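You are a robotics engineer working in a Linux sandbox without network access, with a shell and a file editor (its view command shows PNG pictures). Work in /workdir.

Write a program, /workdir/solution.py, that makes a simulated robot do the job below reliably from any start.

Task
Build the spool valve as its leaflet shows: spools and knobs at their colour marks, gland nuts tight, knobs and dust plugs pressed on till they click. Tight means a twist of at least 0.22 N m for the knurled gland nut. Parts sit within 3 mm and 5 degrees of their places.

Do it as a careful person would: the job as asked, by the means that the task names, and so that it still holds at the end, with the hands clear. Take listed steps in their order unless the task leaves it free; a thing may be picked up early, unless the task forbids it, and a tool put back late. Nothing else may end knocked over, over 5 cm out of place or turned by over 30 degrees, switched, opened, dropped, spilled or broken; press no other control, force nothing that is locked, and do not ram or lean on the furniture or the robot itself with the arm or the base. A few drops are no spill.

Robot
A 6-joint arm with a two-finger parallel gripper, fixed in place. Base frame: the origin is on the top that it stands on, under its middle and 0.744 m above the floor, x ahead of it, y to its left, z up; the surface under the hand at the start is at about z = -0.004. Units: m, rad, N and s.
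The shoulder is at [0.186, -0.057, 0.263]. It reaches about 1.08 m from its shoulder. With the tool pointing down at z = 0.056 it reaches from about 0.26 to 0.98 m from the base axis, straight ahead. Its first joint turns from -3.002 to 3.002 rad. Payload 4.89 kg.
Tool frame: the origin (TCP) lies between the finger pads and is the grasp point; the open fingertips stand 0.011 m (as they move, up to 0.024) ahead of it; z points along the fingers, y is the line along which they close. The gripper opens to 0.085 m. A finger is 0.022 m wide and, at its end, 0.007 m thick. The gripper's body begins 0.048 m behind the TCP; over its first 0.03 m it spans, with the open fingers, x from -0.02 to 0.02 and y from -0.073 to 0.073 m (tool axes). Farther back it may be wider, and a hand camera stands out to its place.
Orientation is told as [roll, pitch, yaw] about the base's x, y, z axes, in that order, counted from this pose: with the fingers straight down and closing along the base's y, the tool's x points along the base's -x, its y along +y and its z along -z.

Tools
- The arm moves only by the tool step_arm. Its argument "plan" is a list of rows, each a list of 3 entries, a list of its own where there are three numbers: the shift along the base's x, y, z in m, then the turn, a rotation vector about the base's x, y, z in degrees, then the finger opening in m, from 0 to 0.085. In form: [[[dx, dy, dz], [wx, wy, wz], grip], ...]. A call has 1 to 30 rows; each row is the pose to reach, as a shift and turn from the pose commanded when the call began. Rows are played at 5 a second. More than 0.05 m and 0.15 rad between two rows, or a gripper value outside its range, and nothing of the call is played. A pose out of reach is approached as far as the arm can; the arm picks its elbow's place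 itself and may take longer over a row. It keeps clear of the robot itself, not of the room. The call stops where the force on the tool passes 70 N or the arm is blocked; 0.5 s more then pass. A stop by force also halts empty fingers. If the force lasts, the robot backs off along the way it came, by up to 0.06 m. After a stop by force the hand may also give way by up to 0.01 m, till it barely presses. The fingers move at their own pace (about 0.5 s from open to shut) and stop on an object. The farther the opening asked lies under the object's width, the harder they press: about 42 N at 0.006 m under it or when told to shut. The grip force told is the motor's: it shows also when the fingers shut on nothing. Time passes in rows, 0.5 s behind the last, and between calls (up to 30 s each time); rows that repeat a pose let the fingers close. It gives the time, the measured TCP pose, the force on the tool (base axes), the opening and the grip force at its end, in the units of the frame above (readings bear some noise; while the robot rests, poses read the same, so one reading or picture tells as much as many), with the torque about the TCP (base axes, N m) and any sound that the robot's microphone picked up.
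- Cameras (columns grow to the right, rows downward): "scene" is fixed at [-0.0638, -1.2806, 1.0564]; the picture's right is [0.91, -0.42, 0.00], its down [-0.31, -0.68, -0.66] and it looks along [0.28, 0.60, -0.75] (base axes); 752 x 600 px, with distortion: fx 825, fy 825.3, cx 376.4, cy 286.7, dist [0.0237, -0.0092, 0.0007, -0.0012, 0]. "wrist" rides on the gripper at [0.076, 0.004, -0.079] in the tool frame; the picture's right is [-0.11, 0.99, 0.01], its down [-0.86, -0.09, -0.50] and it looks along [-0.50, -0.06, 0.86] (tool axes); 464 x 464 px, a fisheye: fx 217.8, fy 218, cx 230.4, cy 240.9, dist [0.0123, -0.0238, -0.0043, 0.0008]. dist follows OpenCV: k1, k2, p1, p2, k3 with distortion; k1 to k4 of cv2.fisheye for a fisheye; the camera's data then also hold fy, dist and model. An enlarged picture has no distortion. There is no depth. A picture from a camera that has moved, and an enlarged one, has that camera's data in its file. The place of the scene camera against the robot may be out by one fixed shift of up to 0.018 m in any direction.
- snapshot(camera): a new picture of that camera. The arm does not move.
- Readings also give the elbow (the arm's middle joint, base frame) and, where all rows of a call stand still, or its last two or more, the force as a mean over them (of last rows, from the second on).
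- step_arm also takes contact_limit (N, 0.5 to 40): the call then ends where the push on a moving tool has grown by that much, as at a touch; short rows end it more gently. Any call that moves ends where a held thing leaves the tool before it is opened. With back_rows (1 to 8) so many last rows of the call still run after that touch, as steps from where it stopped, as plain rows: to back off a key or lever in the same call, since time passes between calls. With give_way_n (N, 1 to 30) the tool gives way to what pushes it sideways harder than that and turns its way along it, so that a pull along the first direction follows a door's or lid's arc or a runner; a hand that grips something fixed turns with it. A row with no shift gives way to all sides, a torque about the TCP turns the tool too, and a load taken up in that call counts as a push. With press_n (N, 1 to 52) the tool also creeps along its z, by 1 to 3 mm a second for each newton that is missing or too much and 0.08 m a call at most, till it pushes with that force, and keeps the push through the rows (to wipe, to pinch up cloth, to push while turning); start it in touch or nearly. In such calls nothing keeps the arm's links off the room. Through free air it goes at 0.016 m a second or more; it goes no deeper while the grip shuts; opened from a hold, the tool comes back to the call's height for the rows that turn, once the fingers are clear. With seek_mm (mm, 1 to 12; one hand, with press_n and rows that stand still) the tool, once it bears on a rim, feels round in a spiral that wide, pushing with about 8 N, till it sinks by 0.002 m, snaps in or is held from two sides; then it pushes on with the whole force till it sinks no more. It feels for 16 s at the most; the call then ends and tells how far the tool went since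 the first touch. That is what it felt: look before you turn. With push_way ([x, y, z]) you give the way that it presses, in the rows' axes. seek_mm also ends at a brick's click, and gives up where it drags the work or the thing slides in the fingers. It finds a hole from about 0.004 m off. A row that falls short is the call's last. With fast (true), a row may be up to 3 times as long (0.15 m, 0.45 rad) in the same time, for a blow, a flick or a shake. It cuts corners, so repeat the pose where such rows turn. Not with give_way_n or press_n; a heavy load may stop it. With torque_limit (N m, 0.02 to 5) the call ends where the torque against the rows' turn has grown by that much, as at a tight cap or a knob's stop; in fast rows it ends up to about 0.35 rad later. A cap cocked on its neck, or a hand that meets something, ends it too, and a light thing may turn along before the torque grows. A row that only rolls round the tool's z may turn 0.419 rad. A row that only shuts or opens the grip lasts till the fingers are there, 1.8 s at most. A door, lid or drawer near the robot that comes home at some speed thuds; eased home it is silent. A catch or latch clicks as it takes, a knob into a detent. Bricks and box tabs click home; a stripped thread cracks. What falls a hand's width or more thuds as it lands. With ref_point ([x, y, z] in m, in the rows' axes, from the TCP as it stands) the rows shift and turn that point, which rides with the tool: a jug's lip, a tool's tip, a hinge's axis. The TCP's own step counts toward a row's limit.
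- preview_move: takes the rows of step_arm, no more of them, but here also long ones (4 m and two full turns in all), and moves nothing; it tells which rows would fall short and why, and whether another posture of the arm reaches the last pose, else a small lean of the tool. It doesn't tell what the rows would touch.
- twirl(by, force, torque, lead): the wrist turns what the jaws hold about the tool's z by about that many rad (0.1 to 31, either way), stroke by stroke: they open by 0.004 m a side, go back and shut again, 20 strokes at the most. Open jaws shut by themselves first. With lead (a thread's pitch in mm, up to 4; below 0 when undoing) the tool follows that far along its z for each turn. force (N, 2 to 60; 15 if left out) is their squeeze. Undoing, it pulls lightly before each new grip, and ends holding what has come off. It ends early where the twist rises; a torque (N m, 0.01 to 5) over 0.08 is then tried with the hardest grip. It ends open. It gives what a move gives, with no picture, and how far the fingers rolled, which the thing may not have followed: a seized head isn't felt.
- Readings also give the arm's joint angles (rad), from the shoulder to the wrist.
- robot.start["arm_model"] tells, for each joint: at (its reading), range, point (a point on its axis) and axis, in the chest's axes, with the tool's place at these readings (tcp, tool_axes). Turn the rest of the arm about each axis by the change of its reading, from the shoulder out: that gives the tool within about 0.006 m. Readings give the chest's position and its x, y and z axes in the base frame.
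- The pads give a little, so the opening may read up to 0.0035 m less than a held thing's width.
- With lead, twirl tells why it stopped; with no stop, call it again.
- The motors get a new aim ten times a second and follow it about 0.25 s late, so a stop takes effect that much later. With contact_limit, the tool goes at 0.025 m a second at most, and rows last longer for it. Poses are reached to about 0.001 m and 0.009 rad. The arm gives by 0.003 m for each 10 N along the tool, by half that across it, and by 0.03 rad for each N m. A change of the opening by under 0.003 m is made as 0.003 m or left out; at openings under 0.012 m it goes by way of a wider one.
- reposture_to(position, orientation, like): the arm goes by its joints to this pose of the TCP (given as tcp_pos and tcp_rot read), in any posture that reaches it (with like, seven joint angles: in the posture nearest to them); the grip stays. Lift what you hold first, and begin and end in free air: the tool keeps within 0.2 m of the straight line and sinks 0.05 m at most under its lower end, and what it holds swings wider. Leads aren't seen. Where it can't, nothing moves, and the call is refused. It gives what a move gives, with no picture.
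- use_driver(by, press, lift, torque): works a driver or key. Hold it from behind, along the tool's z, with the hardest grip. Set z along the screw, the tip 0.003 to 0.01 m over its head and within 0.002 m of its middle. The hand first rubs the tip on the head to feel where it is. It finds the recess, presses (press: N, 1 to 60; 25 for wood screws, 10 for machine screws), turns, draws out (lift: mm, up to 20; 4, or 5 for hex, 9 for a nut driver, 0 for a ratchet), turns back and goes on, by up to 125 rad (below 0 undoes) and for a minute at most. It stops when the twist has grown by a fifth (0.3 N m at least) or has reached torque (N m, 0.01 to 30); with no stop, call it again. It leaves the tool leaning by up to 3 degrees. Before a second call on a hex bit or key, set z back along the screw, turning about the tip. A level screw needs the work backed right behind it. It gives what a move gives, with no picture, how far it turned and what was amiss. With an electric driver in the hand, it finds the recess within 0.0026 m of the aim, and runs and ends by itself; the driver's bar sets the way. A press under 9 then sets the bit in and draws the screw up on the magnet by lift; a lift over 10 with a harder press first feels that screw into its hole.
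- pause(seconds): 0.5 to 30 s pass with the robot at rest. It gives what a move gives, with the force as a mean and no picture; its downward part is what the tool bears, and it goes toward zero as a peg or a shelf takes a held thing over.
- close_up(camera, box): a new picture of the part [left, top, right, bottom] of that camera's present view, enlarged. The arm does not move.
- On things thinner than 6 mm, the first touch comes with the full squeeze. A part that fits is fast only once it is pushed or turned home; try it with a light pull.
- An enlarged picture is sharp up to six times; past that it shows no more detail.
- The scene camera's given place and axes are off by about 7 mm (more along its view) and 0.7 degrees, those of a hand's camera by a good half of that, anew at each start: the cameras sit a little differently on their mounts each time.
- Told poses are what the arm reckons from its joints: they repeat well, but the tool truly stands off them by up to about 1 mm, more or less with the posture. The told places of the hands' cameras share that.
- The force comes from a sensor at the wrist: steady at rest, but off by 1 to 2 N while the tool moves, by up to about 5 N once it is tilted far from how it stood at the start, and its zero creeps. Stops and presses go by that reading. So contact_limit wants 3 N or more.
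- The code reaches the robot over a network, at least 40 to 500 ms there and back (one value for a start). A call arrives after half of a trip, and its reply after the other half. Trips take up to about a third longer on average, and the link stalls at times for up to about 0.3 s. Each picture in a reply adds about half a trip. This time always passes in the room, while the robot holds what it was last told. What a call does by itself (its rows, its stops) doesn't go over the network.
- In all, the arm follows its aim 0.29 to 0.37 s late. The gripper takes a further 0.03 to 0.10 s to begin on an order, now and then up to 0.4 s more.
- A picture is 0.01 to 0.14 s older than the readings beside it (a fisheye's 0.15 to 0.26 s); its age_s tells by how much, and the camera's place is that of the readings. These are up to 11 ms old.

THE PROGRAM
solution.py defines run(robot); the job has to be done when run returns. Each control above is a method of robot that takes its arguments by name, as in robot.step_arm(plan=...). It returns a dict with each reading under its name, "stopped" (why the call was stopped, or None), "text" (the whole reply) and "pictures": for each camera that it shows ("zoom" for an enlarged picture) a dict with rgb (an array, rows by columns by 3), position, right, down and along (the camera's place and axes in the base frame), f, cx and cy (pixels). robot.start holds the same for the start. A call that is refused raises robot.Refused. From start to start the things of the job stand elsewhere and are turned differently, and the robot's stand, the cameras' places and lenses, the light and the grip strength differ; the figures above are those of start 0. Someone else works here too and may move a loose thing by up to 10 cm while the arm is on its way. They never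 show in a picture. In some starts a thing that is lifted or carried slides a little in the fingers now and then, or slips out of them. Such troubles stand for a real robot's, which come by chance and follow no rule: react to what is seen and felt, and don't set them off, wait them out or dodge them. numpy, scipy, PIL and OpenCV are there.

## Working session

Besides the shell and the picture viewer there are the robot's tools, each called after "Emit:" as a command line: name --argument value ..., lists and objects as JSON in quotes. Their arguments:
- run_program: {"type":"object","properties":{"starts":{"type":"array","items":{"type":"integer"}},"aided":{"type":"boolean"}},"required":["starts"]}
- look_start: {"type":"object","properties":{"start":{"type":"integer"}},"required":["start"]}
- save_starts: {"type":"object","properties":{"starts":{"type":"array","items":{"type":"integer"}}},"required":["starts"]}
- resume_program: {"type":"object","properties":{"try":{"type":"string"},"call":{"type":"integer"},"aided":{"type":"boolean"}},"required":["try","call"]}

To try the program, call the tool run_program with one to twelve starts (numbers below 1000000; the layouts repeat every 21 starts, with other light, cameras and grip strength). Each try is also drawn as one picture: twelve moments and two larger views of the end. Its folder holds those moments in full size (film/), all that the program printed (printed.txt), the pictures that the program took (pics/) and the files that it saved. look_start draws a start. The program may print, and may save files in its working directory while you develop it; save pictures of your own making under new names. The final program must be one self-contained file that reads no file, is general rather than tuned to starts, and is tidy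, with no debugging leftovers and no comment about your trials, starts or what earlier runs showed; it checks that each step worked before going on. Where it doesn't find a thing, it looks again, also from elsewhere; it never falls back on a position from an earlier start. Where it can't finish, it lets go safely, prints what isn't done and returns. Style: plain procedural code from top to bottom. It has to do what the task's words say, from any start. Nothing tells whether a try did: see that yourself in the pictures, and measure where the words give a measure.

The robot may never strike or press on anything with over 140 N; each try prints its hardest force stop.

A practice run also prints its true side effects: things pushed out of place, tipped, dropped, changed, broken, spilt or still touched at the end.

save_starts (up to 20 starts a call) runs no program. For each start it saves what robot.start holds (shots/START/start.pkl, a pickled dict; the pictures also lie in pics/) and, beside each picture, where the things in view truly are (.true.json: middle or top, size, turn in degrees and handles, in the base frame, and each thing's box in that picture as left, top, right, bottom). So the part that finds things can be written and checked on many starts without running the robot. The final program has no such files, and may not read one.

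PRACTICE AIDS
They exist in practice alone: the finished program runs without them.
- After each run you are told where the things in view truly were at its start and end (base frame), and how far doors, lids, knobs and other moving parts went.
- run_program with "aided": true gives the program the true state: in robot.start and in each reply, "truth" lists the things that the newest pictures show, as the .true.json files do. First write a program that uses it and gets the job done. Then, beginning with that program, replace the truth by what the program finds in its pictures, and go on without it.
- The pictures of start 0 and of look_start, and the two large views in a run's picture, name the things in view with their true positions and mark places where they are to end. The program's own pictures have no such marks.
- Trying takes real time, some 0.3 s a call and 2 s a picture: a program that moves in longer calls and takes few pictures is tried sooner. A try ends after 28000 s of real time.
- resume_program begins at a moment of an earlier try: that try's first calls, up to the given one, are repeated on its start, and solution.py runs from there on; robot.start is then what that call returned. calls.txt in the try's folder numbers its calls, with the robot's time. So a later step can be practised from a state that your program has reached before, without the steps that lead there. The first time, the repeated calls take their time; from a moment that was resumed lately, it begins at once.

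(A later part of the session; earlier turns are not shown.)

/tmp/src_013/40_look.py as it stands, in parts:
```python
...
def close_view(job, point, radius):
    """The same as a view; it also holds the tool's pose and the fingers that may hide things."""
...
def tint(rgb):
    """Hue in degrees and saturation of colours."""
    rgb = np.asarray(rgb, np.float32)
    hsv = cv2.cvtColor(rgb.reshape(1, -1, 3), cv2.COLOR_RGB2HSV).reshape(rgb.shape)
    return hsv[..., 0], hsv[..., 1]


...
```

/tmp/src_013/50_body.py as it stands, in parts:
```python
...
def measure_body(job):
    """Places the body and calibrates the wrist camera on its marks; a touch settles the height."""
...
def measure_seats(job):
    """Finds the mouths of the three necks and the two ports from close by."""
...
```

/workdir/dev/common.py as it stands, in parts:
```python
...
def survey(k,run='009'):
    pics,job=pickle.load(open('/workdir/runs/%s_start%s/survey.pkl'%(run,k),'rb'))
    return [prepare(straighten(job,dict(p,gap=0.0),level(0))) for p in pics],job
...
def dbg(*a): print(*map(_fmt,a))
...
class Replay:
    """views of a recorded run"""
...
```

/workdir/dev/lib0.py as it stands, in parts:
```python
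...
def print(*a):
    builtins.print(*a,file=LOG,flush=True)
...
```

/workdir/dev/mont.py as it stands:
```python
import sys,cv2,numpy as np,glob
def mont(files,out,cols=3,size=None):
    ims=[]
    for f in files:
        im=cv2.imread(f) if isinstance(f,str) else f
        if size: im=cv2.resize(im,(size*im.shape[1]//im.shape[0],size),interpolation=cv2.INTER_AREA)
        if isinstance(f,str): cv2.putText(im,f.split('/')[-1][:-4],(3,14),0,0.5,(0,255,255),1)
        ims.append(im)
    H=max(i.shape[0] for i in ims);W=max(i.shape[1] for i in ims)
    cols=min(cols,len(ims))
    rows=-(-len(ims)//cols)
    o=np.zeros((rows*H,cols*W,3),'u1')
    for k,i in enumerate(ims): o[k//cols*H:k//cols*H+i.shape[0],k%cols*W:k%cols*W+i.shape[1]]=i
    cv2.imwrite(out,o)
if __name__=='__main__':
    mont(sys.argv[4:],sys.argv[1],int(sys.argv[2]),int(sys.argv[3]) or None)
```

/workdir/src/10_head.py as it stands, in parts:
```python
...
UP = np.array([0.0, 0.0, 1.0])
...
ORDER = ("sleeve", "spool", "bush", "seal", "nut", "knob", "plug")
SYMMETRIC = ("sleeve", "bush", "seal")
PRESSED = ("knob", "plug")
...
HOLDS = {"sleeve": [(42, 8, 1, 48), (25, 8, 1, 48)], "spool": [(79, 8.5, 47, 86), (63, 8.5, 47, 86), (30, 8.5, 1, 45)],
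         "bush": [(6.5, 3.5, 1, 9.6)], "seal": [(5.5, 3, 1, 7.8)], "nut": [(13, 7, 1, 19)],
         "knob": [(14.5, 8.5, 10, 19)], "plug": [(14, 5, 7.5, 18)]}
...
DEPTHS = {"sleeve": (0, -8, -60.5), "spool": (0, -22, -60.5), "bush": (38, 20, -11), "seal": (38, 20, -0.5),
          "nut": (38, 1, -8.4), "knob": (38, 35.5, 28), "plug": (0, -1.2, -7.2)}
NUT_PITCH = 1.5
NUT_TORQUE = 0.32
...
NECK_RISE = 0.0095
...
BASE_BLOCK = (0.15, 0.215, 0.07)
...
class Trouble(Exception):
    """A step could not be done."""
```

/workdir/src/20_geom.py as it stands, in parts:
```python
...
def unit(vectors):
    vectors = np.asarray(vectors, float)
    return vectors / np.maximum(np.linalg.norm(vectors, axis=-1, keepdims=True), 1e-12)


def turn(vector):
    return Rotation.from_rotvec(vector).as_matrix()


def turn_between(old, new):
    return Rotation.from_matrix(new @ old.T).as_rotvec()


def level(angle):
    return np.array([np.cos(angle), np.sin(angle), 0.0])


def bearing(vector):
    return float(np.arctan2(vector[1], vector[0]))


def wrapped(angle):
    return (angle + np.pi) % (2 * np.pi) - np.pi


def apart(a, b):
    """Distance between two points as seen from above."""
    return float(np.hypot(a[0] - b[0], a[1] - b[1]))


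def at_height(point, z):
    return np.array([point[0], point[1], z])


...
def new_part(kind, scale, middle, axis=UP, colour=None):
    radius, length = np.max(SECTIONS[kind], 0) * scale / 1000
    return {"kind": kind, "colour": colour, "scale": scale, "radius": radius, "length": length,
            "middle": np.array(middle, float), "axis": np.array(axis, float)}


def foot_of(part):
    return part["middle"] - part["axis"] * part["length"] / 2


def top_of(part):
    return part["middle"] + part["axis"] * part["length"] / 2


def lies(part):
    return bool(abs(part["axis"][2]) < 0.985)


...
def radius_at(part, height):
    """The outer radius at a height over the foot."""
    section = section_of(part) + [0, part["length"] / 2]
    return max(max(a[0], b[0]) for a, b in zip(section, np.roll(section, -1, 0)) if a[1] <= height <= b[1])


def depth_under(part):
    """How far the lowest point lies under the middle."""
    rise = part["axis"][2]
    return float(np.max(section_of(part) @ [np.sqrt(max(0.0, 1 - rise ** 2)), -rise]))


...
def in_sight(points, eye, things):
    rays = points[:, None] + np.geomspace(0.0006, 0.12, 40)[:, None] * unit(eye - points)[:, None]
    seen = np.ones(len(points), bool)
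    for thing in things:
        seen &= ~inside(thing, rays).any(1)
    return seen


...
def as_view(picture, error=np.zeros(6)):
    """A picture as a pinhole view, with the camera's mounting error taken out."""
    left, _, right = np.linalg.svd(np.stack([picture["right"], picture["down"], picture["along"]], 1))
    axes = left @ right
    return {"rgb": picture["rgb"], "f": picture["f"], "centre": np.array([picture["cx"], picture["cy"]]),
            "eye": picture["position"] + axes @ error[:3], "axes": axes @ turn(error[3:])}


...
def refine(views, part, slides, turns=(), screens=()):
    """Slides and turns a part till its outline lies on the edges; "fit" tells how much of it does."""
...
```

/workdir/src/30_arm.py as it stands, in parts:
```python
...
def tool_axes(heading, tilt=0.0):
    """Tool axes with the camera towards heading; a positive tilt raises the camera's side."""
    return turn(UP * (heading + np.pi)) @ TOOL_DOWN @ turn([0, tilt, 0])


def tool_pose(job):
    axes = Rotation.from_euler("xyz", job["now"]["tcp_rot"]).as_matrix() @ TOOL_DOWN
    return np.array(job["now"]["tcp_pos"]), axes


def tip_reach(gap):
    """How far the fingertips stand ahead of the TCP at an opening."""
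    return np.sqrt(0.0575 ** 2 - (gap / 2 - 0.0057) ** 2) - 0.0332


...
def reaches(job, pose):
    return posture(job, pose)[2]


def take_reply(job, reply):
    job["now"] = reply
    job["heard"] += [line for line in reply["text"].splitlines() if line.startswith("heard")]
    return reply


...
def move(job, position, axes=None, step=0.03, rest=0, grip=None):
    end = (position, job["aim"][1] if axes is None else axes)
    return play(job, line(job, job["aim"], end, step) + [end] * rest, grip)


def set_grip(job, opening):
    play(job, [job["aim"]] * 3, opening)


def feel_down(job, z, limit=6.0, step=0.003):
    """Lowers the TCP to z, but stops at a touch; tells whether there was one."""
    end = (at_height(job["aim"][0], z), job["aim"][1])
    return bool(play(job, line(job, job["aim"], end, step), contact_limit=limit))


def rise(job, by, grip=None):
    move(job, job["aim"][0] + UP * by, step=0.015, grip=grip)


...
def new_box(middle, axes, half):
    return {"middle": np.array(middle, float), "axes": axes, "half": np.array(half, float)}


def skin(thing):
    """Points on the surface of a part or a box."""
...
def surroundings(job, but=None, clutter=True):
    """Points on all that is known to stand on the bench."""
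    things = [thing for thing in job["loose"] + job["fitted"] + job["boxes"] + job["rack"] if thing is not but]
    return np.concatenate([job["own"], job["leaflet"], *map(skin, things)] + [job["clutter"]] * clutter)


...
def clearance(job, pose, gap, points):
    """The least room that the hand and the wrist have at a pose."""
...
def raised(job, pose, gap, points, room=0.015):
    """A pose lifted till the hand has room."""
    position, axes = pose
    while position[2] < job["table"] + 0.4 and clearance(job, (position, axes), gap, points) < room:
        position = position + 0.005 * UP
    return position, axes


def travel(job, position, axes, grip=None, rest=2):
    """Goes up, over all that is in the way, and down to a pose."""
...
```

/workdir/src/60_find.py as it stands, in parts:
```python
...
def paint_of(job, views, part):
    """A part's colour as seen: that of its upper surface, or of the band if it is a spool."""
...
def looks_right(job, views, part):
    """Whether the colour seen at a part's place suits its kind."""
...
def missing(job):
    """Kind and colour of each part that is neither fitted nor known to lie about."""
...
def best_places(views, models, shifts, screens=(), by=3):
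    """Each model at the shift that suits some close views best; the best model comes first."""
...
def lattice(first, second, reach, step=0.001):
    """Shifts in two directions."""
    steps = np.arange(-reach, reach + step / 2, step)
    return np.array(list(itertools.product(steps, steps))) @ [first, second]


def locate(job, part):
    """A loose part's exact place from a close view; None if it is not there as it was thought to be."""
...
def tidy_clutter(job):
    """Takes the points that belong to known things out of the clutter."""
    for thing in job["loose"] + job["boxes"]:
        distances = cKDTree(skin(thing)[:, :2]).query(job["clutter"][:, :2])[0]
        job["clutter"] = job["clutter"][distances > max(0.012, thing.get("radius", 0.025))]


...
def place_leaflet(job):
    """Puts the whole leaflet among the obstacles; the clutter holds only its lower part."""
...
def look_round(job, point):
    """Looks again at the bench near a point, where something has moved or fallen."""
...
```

```bash
cd /workdir && cat > src/70_pick.py <<'E'


# ---------------------------------------------------------------- planning a hold

def in_tool(part, pose):
    position, axes = pose
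    return dict(part, middle=(part["middle"] - position) @ axes, axis=part["axis"] @ axes)


def in_base(part, pose):
    position, axes = pose
    return dict(part, middle=position + axes @ part["middle"], axis=axes @ part["axis"])


def near(points, place, reach):
    return points[np.linalg.norm(points[:, :2] - place[:2], axis=1) < reach]


def finger_depth(axes, gap):
    """How far the fingers' lowest corner lies under the TCP."""
    return -axes[2, 2] * tip_reach(gap) + 0.011 * abs(axes[2, 0])


def grasp_pose(part, axes, height, past, aside=0.0):
    """The tool's pose with the pads on a part at a height over its foot, clear of what it rests on."""
    position = foot_of(part) + height * part["axis"] - axes @ [aside, 0, tip_reach(part["width"]) - past]
    lowest = part["middle"][2] - depth_under(part) + 0.002 + finger_depth(axes, part["width"])
    return at_height(position, max(position[2], lowest)), axes


def side_holds(job, part, tilt):
    """The holds on a part's side at one tilt of the hand: their merit, the pose and the part in tool axes."""
    headings = bearing(part["axis"]) + np.array([0, np.pi]) if lies(part) else job["front"] + np.arange(36) * np.pi / 18
    ends = (1, -1) if lies(part) and part["kind"] in SYMMETRIC else (1,)
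    holds = np.array(HOLDS[part["kind"]][:3 if lies(part) else 1]) * part["scale"] / 1000
    for (rank, (height, past, low, high)), end in itertools.product(enumerate(holds), ends):
        turned = dict(part, axis=end * part["axis"], width=2 * radius_at(part, height))
        for heading, aside in itertools.product(headings, (0, 0.007, -0.007)):
            pose = grasp_pose(turned, tool_axes(heading, tilt), height, past, aside)
            held = in_tool(turned, pose)
            x, _, z = (foot_of(held) + np.outer(np.arange(low, high, 0.0005), held["axis"])).T
            bite = 0.0005 * np.sum((np.abs(x) < 0.0105) & (z < tip_reach(held["width"])))
            if bite > 0.003:
                yield 300 * min(bite - 0.008, 0) - 120 * abs(aside) - rank, pose, held


def end_holds(part, tilt):
    """The same for holds on the two ends of a lying part, which serve to move it."""
    if abs(part["axis"][2]) < 0.25 and part["length"] < 0.06:
        part = dict(part, width=part["length"])
        for side, aside in itertools.product((1, -1), (0, 0.005, -0.005)):
            axes = tool_axes(bearing(part["axis"]) + side * np.pi / 2, tilt)
            pose = grasp_pose(part, axes, part["length"] / 2, 0.007, aside)
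            yield -1 - 120 * abs(aside), pose, in_tool(part, pose)


def room_for(job, pose, opening, points):
    """The least room on the way down to a pose; less than none if it is out of reach."""
    position, axes = pose
    if not reaches(job, pose) or not reaches(job, (position + 0.12 * UP, axes)):
        return -1.0
    room = clearance(job, pose, opening, points)
    return min(room, clearance(job, (position + 0.03 * UP, axes), opening, points)) if room > 0 else room


def grasps(job, part, but):
    """For each way in which a part can sit in the fingers the best grasp; the best of them comes first."""
    known, clutter = (near(points, part["middle"], 0.35) for points in (surroundings(job, but, False), job["clutter"]))
    ways, distinct = [], {}
    for tilt in np.radians([0, 10, -10, 20, -20, 30, -30, 40, -40, 50, 58]):
        holds = [*side_holds(job, part, tilt), *end_holds(part, tilt)]
        for (merit, pose, held), spare in itertools.product(holds, (0.016, 0.007)):
            opening = held["width"] + spare
            room = room_for(job, pose, opening, known)
            if room > 0.0005:
                failures = sum(apart(pose[0], position) < 0.015 and np.trace(pose[1].T @ axes) > 2.85
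                               for position, axes in job["failed"])
                merit += (600 * min(room, 0.006) + 100 * min(room, 0.015) + 60 * spare - 5 * abs(tilt) - 4 * failures
                          + 300 * np.clip(clearance(job, pose, opening, clutter), -0.002, 0.012)
                          - 0.4 * abs(wrapped(bearing(pose[1][:, 0]) - job["front"])))
                ways.append({"merit": merit, "part": part, "pose": pose, "opening": opening, "held": held})
        if part["axis"][2] > 0.99 and any(way["merit"] > 7.5 - 5 * abs(tilt) for way in ways):
            break
    for way in sorted(ways, key=lambda way: -way["merit"]):
        distinct.setdefault(tuple(np.round([*way["held"]["axis"] * 10, *way["held"]["middle"] * 200])), way)
    return list(distinct.values())


def by_ends(held):
    return abs(held["axis"][1]) > 0.7


def setting_pose(held, heading, foot, slope=np.pi / 2):
    """The tool's pose that puts a held part's foot at a point, its axis rising by slope."""
    lean = np.arctan2(held["axis"][0], -held["axis"][2])
    tilt = min((wrapped(lean + side * (np.pi / 2 - slope)) for side in (-1, 1)), key=abs)
    axes = tool_axes(heading, 0 if by_ends(held) else tilt)
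    return foot - axes @ foot_of(held), axes


def release_pose(held, heading, seat):
    """The tool's lowest pose over a seat: the part is home, or the fingers are just over the mouth."""
    position, axes = setting_pose(held, heading, seat["home"])
    lowest = seat["mouth"][2] + 0.0015 + finger_depth(axes, held["width"])
    return at_height(position, max(position[2], lowest)), axes


def seat_heading(job, held, seat, leeway=0.0):
    """The heading with which a held part is best brought to its seat; None if it cannot go in like that."""
    steepest = leeway + (0.85 if held["kind"] == "spool" else 0.4)
    if -held["axis"][2] < np.cos(steepest) or foot_of(in_base(held, release_pose(held, 0, seat)))[2] > seat["inside"][2]:
        return None
    points, ways = near(surroundings(job), seat["home"], 0.4), []
    points = points[np.linalg.norm(points[:, :2] - seat["home"][:2], axis=1) > 0.022]
    for swing in np.radians(np.arange(-180, 180, 15)):
        pose, opening = release_pose(held, job["front"] + swing, seat), held["width"] + 0.01
        room = clearance(job, pose, opening, points[points[:, 2] > seat["mouth"][2] + 0.002])
        if reaches(job, pose) and room > 0.002 and clearance(job, pose, opening, points) > 0.0005:
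            ways.append((min(room, 0.008) - 0.002 * abs(swing), job["front"] + swing))
    return max(ways)[1] if ways else None


def direct_way(job, ways, seat):
    """The best of some grasps from which a part can go straight to its seat; or None."""
    return next((way for way in ways if seat_heading(job, way["held"], seat) is not None), None)


def free_places(job, points):
    """A few places with much room, on the bench between where the parts stood and the robot's foot."""
    places = at_height(job["origin"], job["table"]) + lattice(*job["axes"].T[:2], 0.42, 0.02)
    places = places[Delaunay([*job["places"], (0, 0)]).find_simplex(places[:, :2]) >= 0]
    tall = points[points[:, 2] > job["table"] + 0.04]
    merits = (np.minimum(cKDTree(points[:, :2]).query(places[:, :2])[0], 0.07)
              + np.minimum(cKDTree(tall[:, :2]).query(places[:, :2])[0], 0.15) / 3
              - 0.1 * np.abs(np.linalg.norm((places - job["shoulder"])[:, :2], axis=1) - 0.52))
    chosen = []
    for place in places[np.argsort(-merits)]:
        if len(chosen) < 5 and all(apart(place, other) > 0.07 for other in chosen):
            chosen.append(place)
    return chosen


def resting_pose(job, held, heading, place, slope):
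    """The tool's pose that sets a held part down on the bench, its axis rising by slope."""
    position, axes = setting_pose(held, heading, place, slope)
    part = in_base(held, (position, axes))
    position = position + at_height(place, job["table"] + depth_under(part)) - part["middle"]
    return at_height(position, max(position[2], job["table"] + 0.001 + finger_depth(axes, held["width"]))), axes


def staged_way(job, ways, slopes):
    """The best of some grasps from which a part can be set down at a free place, at the first slope that will do."""
    if not ways:
        return None
    points = surroundings(job, ways[0]["part"])
    for slope, place in itertools.product(slopes, free_places(job, points)):
        close, plans = near(points, place, 0.4), []
        for way, heading in itertools.product(ways, np.radians(np.arange(0, 360, 20))):
            pose = resting_pose(job, way["held"], heading, place, slope)
            tilt = np.arccos(min(1, -pose[1][2, 2]))
            if tilt > 1.05 or (slope and by_ends(way["held"])):
                continue
            room, staged = room_for(job, pose, way["opening"], close), in_base(way["held"], pose)
            fall = staged["middle"][2] - depth_under(staged) - job["table"]
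            if room > 0.004:
                plans.append(dict(way, merit=way["merit"] + 200 * min(room, 0.015) - 700 * fall - 5 * tilt,
                                  stage=(heading, place, slope), staged=dict(staged, middle=staged["middle"] - UP * fall)))
        for plan in sorted(plans, key=lambda plan: -plan["merit"])[:18]:
            if slope or any(-way["held"]["axis"][2] > 0.75 and way["merit"] > 2
                            for way in grasps(job, plan["staged"], plan["part"])):
                return plan
    return None


def best_way(job, parts, seat):
    """A grasp that takes one of the parts to its seat, or else stands it up, or else moves it or its neighbour."""
    options = [grasps(job, part, part) for part in parts]
    plans = [direct_way(job, ways, seat) for ways in options]
    if not any(plans):
        upright = [np.pi / 2] * (seat["kind"] != "spool")
        plans = [staged_way(job, ways, upright + [0, -np.pi / 2]) for ways in options]
    if not any(plans):
        others = [other for other in job["loose"] if 0 < apart(other["middle"], parts[0]["middle"]) < 0.09]
        plans = [staged_way(job, grasps(job, other, other), [np.pi / 2, 0]) for other in others if other["kind"] != "spool"]
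    return max(filter(None, plans), key=lambda plan: plan["merit"], default=None)


# ---------------------------------------------------------------- taking a part

def sees(job, pose, part):
    """Whether neither the body nor the rack hides a part from the wrist camera at a pose."""
    points = skin(part)
    points = points[points[:, 2] > points[:, 2].max() - 0.012][::3]
    return in_sight(points, pose[0] + pose[1] @ job["mount"][0], job["boxes"][:1] + job["rack"]).mean() > 0.9


def hover_over(job, way, axes):
    part = way["part"]
    top = max(job["table"] + 0.06, part["middle"][2] + depth_under(part) + 0.012)
    return at_height(way["pose"][0], top + finger_depth(axes, way["opening"]))


def approach(job, way):
    """Looks at a part from above its grasp and brings the two up to date; tells whether it was seen there."""
    part, (position, axes) = way["part"], way["pose"]
    upright, points = tool_axes(bearing(axes[:, 0])), surroundings(job, part)
    spot = at_height(part["middle"], hover_over(job, way, upright)[2])
    poses = [raised(job, (spot - back * upright[:, 0], upright), way["opening"], points, 0.008 if back else 0.001)
             for back in (0, 0.025, 0.05, 0.075, 0.1)[2 * lies(part):]]
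    poses = [pose for pose in poses if reaches(job, pose) and sees(job, pose, part)] or poses
    travel(job, *poses[0], grip=way["opening"], rest=4)
    seen = locate(job, part)
    if seen:
        swing = turn(UP * wrapped(bearing(seen["axis"]) - bearing(part["axis"])) * lies(part))
        way["pose"] = (seen["middle"] + swing @ (position - part["middle"]), swing @ axes)
        part.update(seen)
    return bool(seen)


def holding(job):
    return bool(job["held"]) and abs(job["now"]["finger_gap"] - job["held"]["width"]) < 0.003


def let_go(job, lift):
    set_grip(job, max(job["held"]["width"], job["now"]["finger_gap"]) + 0.009)
    job["held"] = None
    rise(job, lift)


def take(job, way):
    """Lowers the open fingers round a part and grips it; tells whether it is held."""
    position, axes = way["pose"]
    hover = hover_over(job, way, axes)
    if np.linalg.norm(hover - job["aim"][0]) < 0.004 and np.trace(axes.T @ job["aim"][1]) > 2.99:
        move(job, hover - 0.004 * UP, axes, rest=1)
    else:
        travel(job, hover, axes, rest=4)
    touched = feel_down(job, position[2], 5, 0.005)
    if np.linalg.norm(tool_pose(job)[0] - position) > (0.0025 if touched else 0.005):
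        rise(job, hover[2] - job["aim"][0][2])
        return False
    set_grip(job, 0)
    job["held"] = held = in_tool(in_base(way["held"], way["pose"]), tool_pose(job))
    if not holding(job):
        let_go(job, hover[2] - job["aim"][0][2])
        return False
    job["loose"] = [other for other in job["loose"] if other is not way["part"]]
    dbg("HELD", job["held"])
    held.update(middle=held["middle"] * [1, 0, 1], axis=unit(held["axis"] * ([0, 1, 0] if by_ends(held) else [1, 0, 1])))
    return True


def check_hold(job):
    """Sees how the part now sits between the fingers; tells whether it is still there."""
    if not holding(job):
        return False
    part = in_base(job["held"], tool_pose(job))
    view = close_view(job, part["middle"], part["length"] / 2 + 0.026)
    part, (x, y, z) = in_base(job["held"], view["tool"]), view["tool"][1].T
    same = refine([view], part, [x, y])
    models = [dict(part, axis=turn(y * angle) @ part["axis"]) for angle in np.arange(-10, 11) * 0.03]
    slid = [refine([view], model, [x, y, z], [y]) for model in [same, *best_places([view], models, lattice(x, z, 0.012))[:6]]]
    best = max(slid, key=lambda seen: seen["fit"] - 5 * np.linalg.norm(seen["middle"] - part["middle"]))
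    a, b, c = (in_tool(p, view["tool"]) for p in (same, slid[0], best))
    dbg("HOLD", part["kind"], *[((p["middle"] - job["held"]["middle"]) * 1000).round(2) for p in (a, b, c)], "lean",
        np.degrees([np.cross(a["axis"], p["axis"])[1] for p in (b, c)]).round(1), "fit", a["fit"], b["fit"], c["fit"])
    best = best if best["fit"] > same["fit"] + 0.08 else same
    if best["fit"] > 0.4:
        job["held"] = in_tool(best, view["tool"])
    return True


def set_down(job, heading, place, slope):
    """Puts the held part on the bench; tells whether it was still there to put."""
    position, axes = resting_pose(job, job["held"], heading, place, slope)
    if travel(job, position + 0.02 * UP, axes, rest=4) or not check_hold(job):
        return False
    position, axes = resting_pose(job, job["held"], heading, place, slope)
    move(job, position + 0.012 * UP, axes)
    feel_down(job, position[2] - 0.0005, 4, 0.002)
    part = in_base(job["held"], (position, axes))
    job["loose"].append(dict(part, middle=at_height(part["middle"], job["table"] + depth_under(part)), floor=job["table"]))
    dbg("SET", job["loose"][-1])
    let_go(job, 0.05)
    return True
E
cat > src/80_fit.py <<'E'


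# ---------------------------------------------------------------- fitting a part

def list_seats(job):
    """All places that take a part, in the leaflet's order."""
    for kind in ORDER:
        for hole, colour in zip(job["ports" if kind == "plug" else "necks"], job["colours"]):
            entry, inside_at, home = (top_of(hole) + UP * depth * job["scale"] / 1000 for depth in DEPTHS[kind])
            name = f"{kind} in port {'PT'[job['colours'].index(colour)]}" if kind == "plug" else f"{kind} at {colour}"
            job["seats"].append({"kind": kind, "colour": colour if kind in ("spool", "knob") else None, "name": name,
                                 "mouth": top_of(hole), "entry": entry, "inside": inside_at, "home": home,
                                 "surveys": 0, "done": False})


def part_at(job, seat):
    part = new_part(seat["kind"], job["scale"], seat["home"], colour=seat["colour"])
    return dict(part, middle=top_of(part))


def height_over_home(job, seat):
    """Looks at a seat; tells how far its part stands over home, or None if none is seen there."""
    part, bore = part_at(job, seat), new_part("bore", job["scale"], seat["mouth"] - UP * NECK_RISE * job["scale"])
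    screens = [other for other in job["fitted"] if apart(other["middle"], seat["home"]) < 0.01]
    screens.append(job["boxes"][0] if seat["kind"] == "plug" else dict(bore, middle=foot_of(bore)))
    lifts = np.arange(-0.002, seat["entry"][2] - seat["home"][2] + 0.003, 0.001)
    models = [dict(part, middle=part["middle"] + UP * lift) for lift in lifts]
    for swing in (0, 0.6):
        pose = (seat["mouth"] + 0.065 * UP, tool_axes(job["front"] + swing))
        travel(job, *raised(job, pose, 0.05, np.concatenate([surroundings(job), skin(part)])), grip=0.05, rest=4)
        view = close_view(job, at_height(part["middle"], max(top_of(part)[2] - 0.01, seat["mouth"][2])), 0.042)
        seen = best_places([view], models, np.zeros((1, 3)), screens)[0]
        seen = refine([view], seen, [UP, job["axes"][:, 0]], (), screens)
        dbg("SEATED", seat["name"], ((seen["middle"] - part["middle"]) @ job["axes"] * 1000).round(2), seen["fit"], seen["score"],
            tint(paint_of(job, [view], seen)), looks_right(job, [view], seen))
        if seen["fit"] > 0.55 and looks_right(job, [view], seen):
            return seen["middle"][2] - part["middle"][2]
    return None


def foot_height(job):
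    return foot_of(in_base(job["held"], tool_pose(job)))[2]


def insert(job, seat):
    """Lowers the held part into or onto its seat, with small shifts if it catches; tells whether it went in."""
    heading = seat_heading(job, job["held"], seat, 0.2)
    if heading is None or travel(job, *setting_pose(job["held"], heading, seat["entry"] + 0.012 * UP), rest=4):
        return False
    nudges = [np.zeros(3)] * 2 + [reach * level(2.4 * k) for k, reach in enumerate(np.linspace(0.0007, 0.002, 10))]
    for nudge in nudges:
        if not check_hold(job):
            return False
        move(job, *setting_pose(job["held"], heading, seat["entry"] + nudge + 0.004 * UP), rest=1)
        lowest = release_pose(job["held"], heading, seat)[0][2]
        feel_down(job, lowest, 9, 0.002 if seat["kind"] in PRESSED else 0.003)
        dbg("INSERT", seat["name"], "foot over inside/home", (foot_height(job) - seat["inside"][2]) * 1000, (foot_height(job) - seat["home"][2]) * 1000,
            "off", ((foot_of(in_base(job["held"], tool_pose(job))) - seat["home"]) @ job["axes"] * 1000)[:2].round(2), job["now"]["ft_force"])
        if not holding(job) or foot_height(job) < seat["inside"][2]:
            return holding(job)
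        move(job, *setting_pose(job["held"], heading, seat["entry"] + 0.012 * UP), rest=4)
    return False


def clicked(job):
    return any("snap" in sound or "click" in sound for sound in job["heard"])


def push_down(job, seat, height, force):
    """Presses with the fingertips on a part that stands at a height over home."""
    gap = {"bush": 0.014, "seal": 0.014, "nut": 0.018}.get(seat["kind"], 0.0)
    end = top_of(part_at(job, seat)) + UP * tip_reach(gap)
    end[2] = max(end[2], seat["mouth"][2] + tip_reach(gap))
    move(job, at_height(end, max(job["aim"][0][2], end[2] + height + 0.008)), tool_axes(job["front"]))
    set_grip(job, gap)
    feel_down(job, end[2] - 0.002, 5)
    if force > 40:
        play(job, [job["aim"]] * 15, press_n=force)
        rise(job, 0.025)
    else:
        feel_down(job, end[2] - 0.003 - force * 0.00035, force, 0.001)
    rise(job, 0.02 + seat["entry"][2] - seat["home"][2])


def tighten(job, seat, height):
    """Screws a nut down from a height over home; tells whether the twist asked for was reached."""
    nut = part_at(job, seat)
    nut.update(middle=nut["middle"] + UP * height, width=2 * nut["radius"])
    pose = grasp_pose(nut, tool_axes(job["front"]), *np.array(HOLDS["nut"][0][:2]) * job["scale"] / 1000)
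    move(job, at_height(pose[0], job["aim"][0][2]), pose[1], grip=nut["width"] + 0.009)
    feel_down(job, pose[0][2], 8, 0.005)
    for _ in range(2):
        reply = take_reply(job, job["robot"].twirl(by=31, force=15, torque=NUT_TORQUE, lead=NUT_PITCH))
        if reply["stopped"]:
            break
    job["aim"], job["grip"] = tool_pose(job), min(reply["finger_gap"], 0.085)
    rise(job, 0.045)
    return "torque asked" in (reply["stopped"] or "")


def bring_home(job, seat, fast):
    """Checks a part on its seat by sight, and presses or turns it till it is home and fast; tells whether it is."""
    for force in (38, 52, 52, None):
        height = height_over_home(job, seat)
        if height is None:
            look_round(job, seat["home"])
            if (seat["kind"], seat["colour"]) not in missing(job) or force != 38:
                return False
            height_over_home(job, seat)
            push_down(job, seat, seat["entry"][2] - seat["home"][2], 10)
        elif fast and height < 0.0025:
            return True
        elif force is None:
            raise Trouble(f"the {seat['name']} does not go home")
        elif seat["kind"] == "nut" and height < 0.009:
            dbg("HELP", seat["name"], height, fast)
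            fast = tighten(job, seat, height)
        else:
            dbg("HELP", seat["name"], height, fast)
            push_down(job, seat, height, force if seat["kind"] in PRESSED else force / 2)
            fast = fast or (seat["kind"] in PRESSED and clicked(job))


def deliver(job, seat):
    """Takes the held part to its seat and fits it; tells whether that is done."""
    job["heard"], loose_fit = [], seat["kind"] not in ("nut", *PRESSED)
    if insert(job, seat):
        height = foot_height(job) - seat["home"][2]
        if seat["kind"] in PRESSED and not clicked(job):
            feel_down(job, job["aim"][0][2] - height - 0.011, 26, 0.001)
        let_go(job, 0.04)
        return bring_home(job, seat, tighten(job, seat, height) if seat["kind"] == "nut" else loose_fit or clicked(job))
    if holding(job):
        put_aside(job)
        return False
    point = note_loss(job)
    if apart(point, seat["home"]) < 0.04 and height_over_home(job, seat) is not None:
        return bring_home(job, seat, loose_fit)
    look_round(job, point)
    return False


def note_loss(job):
    """Waits for a part that has slipped out to come to rest; tells about where it fell."""
    dbg("TROUBLE", job["now"]["stopped"], job["now"]["finger_gap"], job["heard"])
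    point = in_base(job["held"], tool_pose(job))["middle"]
    job["held"] = None
    set_grip(job, job["now"]["finger_gap"] + 0.015)
    take_reply(job, job["robot"].pause(seconds=3))
    return point


def put_aside(job):
    """Sets down a held part that does not go in, so that it is looked at and taken anew."""
    dbg("TROUBLE put aside", job["held"])
    way = {"merit": 0, "part": None, "held": job["held"], "opening": job["held"]["width"] + 0.009}
    plan = staged_way(job, [way], [np.pi / 2] * (job["held"]["kind"] != "spool") + [0, np.pi / 2])
    if not plan:
        raise Trouble(f"there is no room to set the {job['held']['kind']} down")
    if set_down(job, *plan["stage"]):
        job["doubted"].append(job["loose"][-1])
        look_round(job, plan["staged"]["middle"])
    elif not holding(job):
        look_round(job, note_loss(job))


def fetch(job, seat):
    """Takes a part for a seat, or makes one step towards that: a search, or setting it down better."""
    parts = [part for part in job["loose"] if (part["kind"], part["colour"]) == (seat["kind"], seat["colour"])]
    way = best_way(job, parts, seat) if parts else None
    if not way:
        if seat["surveys"] == 3:
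            raise Trouble(f"the {seat['name']} " + ("cannot be taken from where it lies" if parts else "was not found"))
        dbg("TROUBLE no way", parts)
        job["doubted"] += parts
        survey(job, 0.06 * seat["surveys"])
        seat["surveys"] += 1
        return
    dbg("TAKE", seat["name"], way["part"], way["merit"], np.degrees([wrapped(bearing(way["pose"][1][:, 0]) - job["front"]),
        np.arcsin(way["pose"][1][2, 0])]).round(), way["opening"], way["held"]["middle"], way.get("stage"))
    if not approach(job, way):
        job["doubted"].append(way["part"])
        look_round(job, way["part"]["middle"])
    elif room_for(job, way["pose"], way["opening"], surroundings(job, way["part"], False)) < 0.0002:
        dbg("REPLAN")
        return
    elif not take(job, way):
        dbg("TROUBLE take", job["now"]["finger_gap"])
        job["failed"].append(way["pose"])
        job["doubted"].append(way["part"])
        look_round(job, way["part"]["middle"])
    elif "stage" in way and not set_down(job, *way["stage"]) and not holding(job):
        look_round(job, note_loss(job))


def fit_part(job, seat):
    """Fetches and fits one part, starting over after each mishap."""
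    for _ in range(20):
        if not job["held"]:
            fetch(job, seat)
        if job["held"] and deliver(job, seat):
            job["fitted"].append(part_at(job, seat))
            seat["done"] = True
            return
    raise Trouble(f"the {seat['name']} could not be fitted")
E
cat > src/90_run.py <<'E'


# ---------------------------------------------------------------- the job

def new_job(robot):
    job = {"robot": robot, "now": robot.start, "lens": robot.start["pictures"]["wrist"], "grip": 0.085, "held": None,
           "error": np.zeros(6), "table": 0.0, "clutter": np.zeros((0, 3)), "leaflet": np.zeros((0, 3))}
    job.update({name: [] for name in ("heard", "loose", "fitted", "doubted", "failed", "boxes", "rack", "necks", "ports",
                                      "seats", "places", "backdrop")})
    job["aim"] = position, axes = tool_pose(job)
    wrist = as_view(job["lens"])
    job["mount"] = ((wrist["eye"] - position) @ axes, axes.T @ wrist["axes"])
    job["shoulder"] = np.add(robot.start["chest position"], robot.start["arm_model"]["point"][0])
    column = [job["shoulder"] + 0.08 * level(k / 3) + z * UP for k in range(19) for z in np.arange(-0.2, 0.1, 0.02)]
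    job["own"] = np.concatenate([skin(new_box(np.zeros(3), np.eye(3), BASE_BLOCK)), column])
    job["own"] = job["own"][job["own"][:, 2] > -0.01]
    return job


def withdraw(job):
    """Lowers anything that is still held onto a free place, lets go and lifts the hand clear."""
    if holding(job):
        place = free_places(job, surroundings(job))[0]
        travel(job, place + 0.13 * UP, tool_axes(bearing(job["shoulder"] - place)))
        feel_down(job, job["table"] + 0.026, 4)
        let_go(job, 0.05)
    rise(job, max(0.02, job["table"] + 0.25 - job["aim"][0][2]))


def run(robot):
    job = new_job(robot)
    _JOB.append(job)
    try:
        measure_body(job)
        dbg("CAL", job["error"], job["origin"], job["scale"], job["table"])
        measure_seats(job)
        list_seats(job)
        survey(job)
        for seat in job["seats"]:
            fit_part(job, seat)
        print("The valve is built.")
    except (Trouble, robot.Refused) as trouble:
        undone = [seat["name"] for seat in job["seats"] if not seat["done"]]
        print(f"Stopped, because {trouble}. Not done: {', '.join(undone) or 'the whole valve'}.")
    withdraw(job)
E
cat > dev/drop.py <<'E'


# ======== practice harness: lets parts fall on purpose ========
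_DROP={'rng':None,'todo':False}
_play=play
def play(job,poses,grip=None,**o):
    if _DROP['todo'] and job['held'] and not o and len(poses)>8:
        _DROP['todo']=False; rng=_DROP['rng']
        k=int(rng.integers(2,min(len(poses)-3,12)))
        position,axes=job['aim']
        plan=[[(p-position).tolist(),np.degrees(turn_between(axes,a)).tolist(),0 if i<k else job['held']['width']+0.012] for i,(p,a) in enumerate(poses[:k+3])]
        take_reply(job,job['robot'].step_arm(plan=plan)); job['aim']=tool_pose(job)
        _play(job,[job['aim']]*3,0)
        dbg('DROP',job['held']['kind'],k,job['now']['finger_gap'])
        return 'harness'
    return _play(job,poses,grip,**o)
_fit0=fit_part
def fit_part(job,seat):
    if _DROP['rng'] is None: _DROP['rng']=np.random.default_rng(int(job['lens']['rgb'].sum()))
    if any(not s['done'] and 'tried' in s and apart(s['home'],seat['home'])<0.01 for s in job['seats']): return
    seat['tried']=1
    _DROP['todo']=_DROP['rng'].random()<_P[seat['kind']]
    try: _fit0(job,seat)
    except Trouble as t:
        print('FAILED',t); dbg('FAILED',t); withdraw(job)
        if (seat['kind'],seat['colour']) in missing(job): job['fitted'].append(dict(part_at(job,seat),middle=np.array([5,5,0.])))
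_P=dict(sleeve=.7,spool=.7,bush=.4,seal=.4,nut=.6,knob=.7,plug=.7)
E
cat > dev/t27.py <<'E'
exec(open('/workdir/dev/common.py').read())
def fix(job):
    job.update(failed=[],backdrop=[],leaflet=np.zeros((0,3)),places=[p[:2] for p in job['places']]); tidy_clutter(job); place_leaflet(job); return job
def show(job,parts,seat):
    t=time.time(); way=best_way(job,parts,seat)
    if way: dbg(seat['name'],way['part'],way["merit"], np.degrees([wrapped(bearing(way["pose"][1][:, 0]) - job["front"]),np.arcsin(way["pose"][1][2, 0])]).round(), way["opening"], way["held"]["middle"], way.get("stage"),time.time()-t)
    else: print('none',time.time()-t)
    return way
job=fix(Replay('013_start1').job); show(job,[job['loose'][1]],job['seats'][17])
job=fix(Replay('013_start7').job); job['loose'][-1]=p=new_part('sleeve',job['scale'],[0.4123,-0.1078,0.0031],[0.172,0.985,0.0]); way=show(job,[p],job['seats'][2])
job['loose'][-1]=p=way['staged']; way=show(job,[p],job['seats'][2])
for k in (3,6,9,12,15,18):
    s=job['seats'][k]; show(job,[p for p in job['loose'] if (p['kind'],p['colour'])==(s['kind'],s['colour'])],s)
E
python3 dev/t27.py
```

```text
knob at green <knob green [0.271, -0.6839, 0.0115] ax[0.0, 0.0, 1.0] score=1.047> 6.812 [0.0, -10.0] 0.04114 [-0.0068, -0.0, 0.0164] None 1.738
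sleeve at green <sleeve  [0.4123, -0.1078, 0.0031] ax[0.172, 0.985, 0.0] > 3.504 [35.0, -30.0] 0.03187 [-0.014, -0.0, 0.0263] [0.3491, [0.3568, -0.1875, -0.0094], 1.571] 2.184
sleeve at green <sleeve  [0.3568, -0.1875, 0.0156] ax[-0.0, -0.0, 1.0] > 9.66 [0.0, 0.0] 0.04087 [-0.0, 0.0, 0.0332] None 0.2408
spool at red <spool red [0.3895, 0.1574, 0.0458] ax[0.0, 0.0, 1.0] score=1.026> 9.55 [0.0, 0.0] 0.02546 [0.0, 0.0, 0.0456] None 0.3888
bush at red <bush  [0.4631, -0.142, -0.0041] ax[0.0, 0.0, 1.0] score=1.137> 9.21 [0.0, 0.0] 0.04087 [0.0, 0.0, 0.0216] None 1.699
seal at red <seal  [0.6125, -0.2692, -0.0051] ax[0.0, 0.0, 1.0] score=1.178> 8.76 [0.0, 0.0] 0.04097 [0.0, 0.0, 0.0221] None 1.246
nut at red <nut  [0.4825, -0.2432, 0.0007] ax[0.0, 0.0, 1.0] score=1.086> 9.66 [0.0, 0.0] 0.0557 [0.0, 0.0, 0.0185] None 1.247
knob at red <knob red [0.5488, -0.293, 0.0042] ax[0.0, 0.0, 1.0] score=1.14> 9.66 [0.0, 0.0] 0.04117 [0.0, 0.0, 0.0164] None 0.286
plug in port P <plug  [0.7444, -0.1779, 0.0003] ax[0.0, 0.0, 1.0] score=1.03> 9.66 [0.0, 0.0] 0.03489 [0.0, 0.0, 0.0236] None 0.588
```

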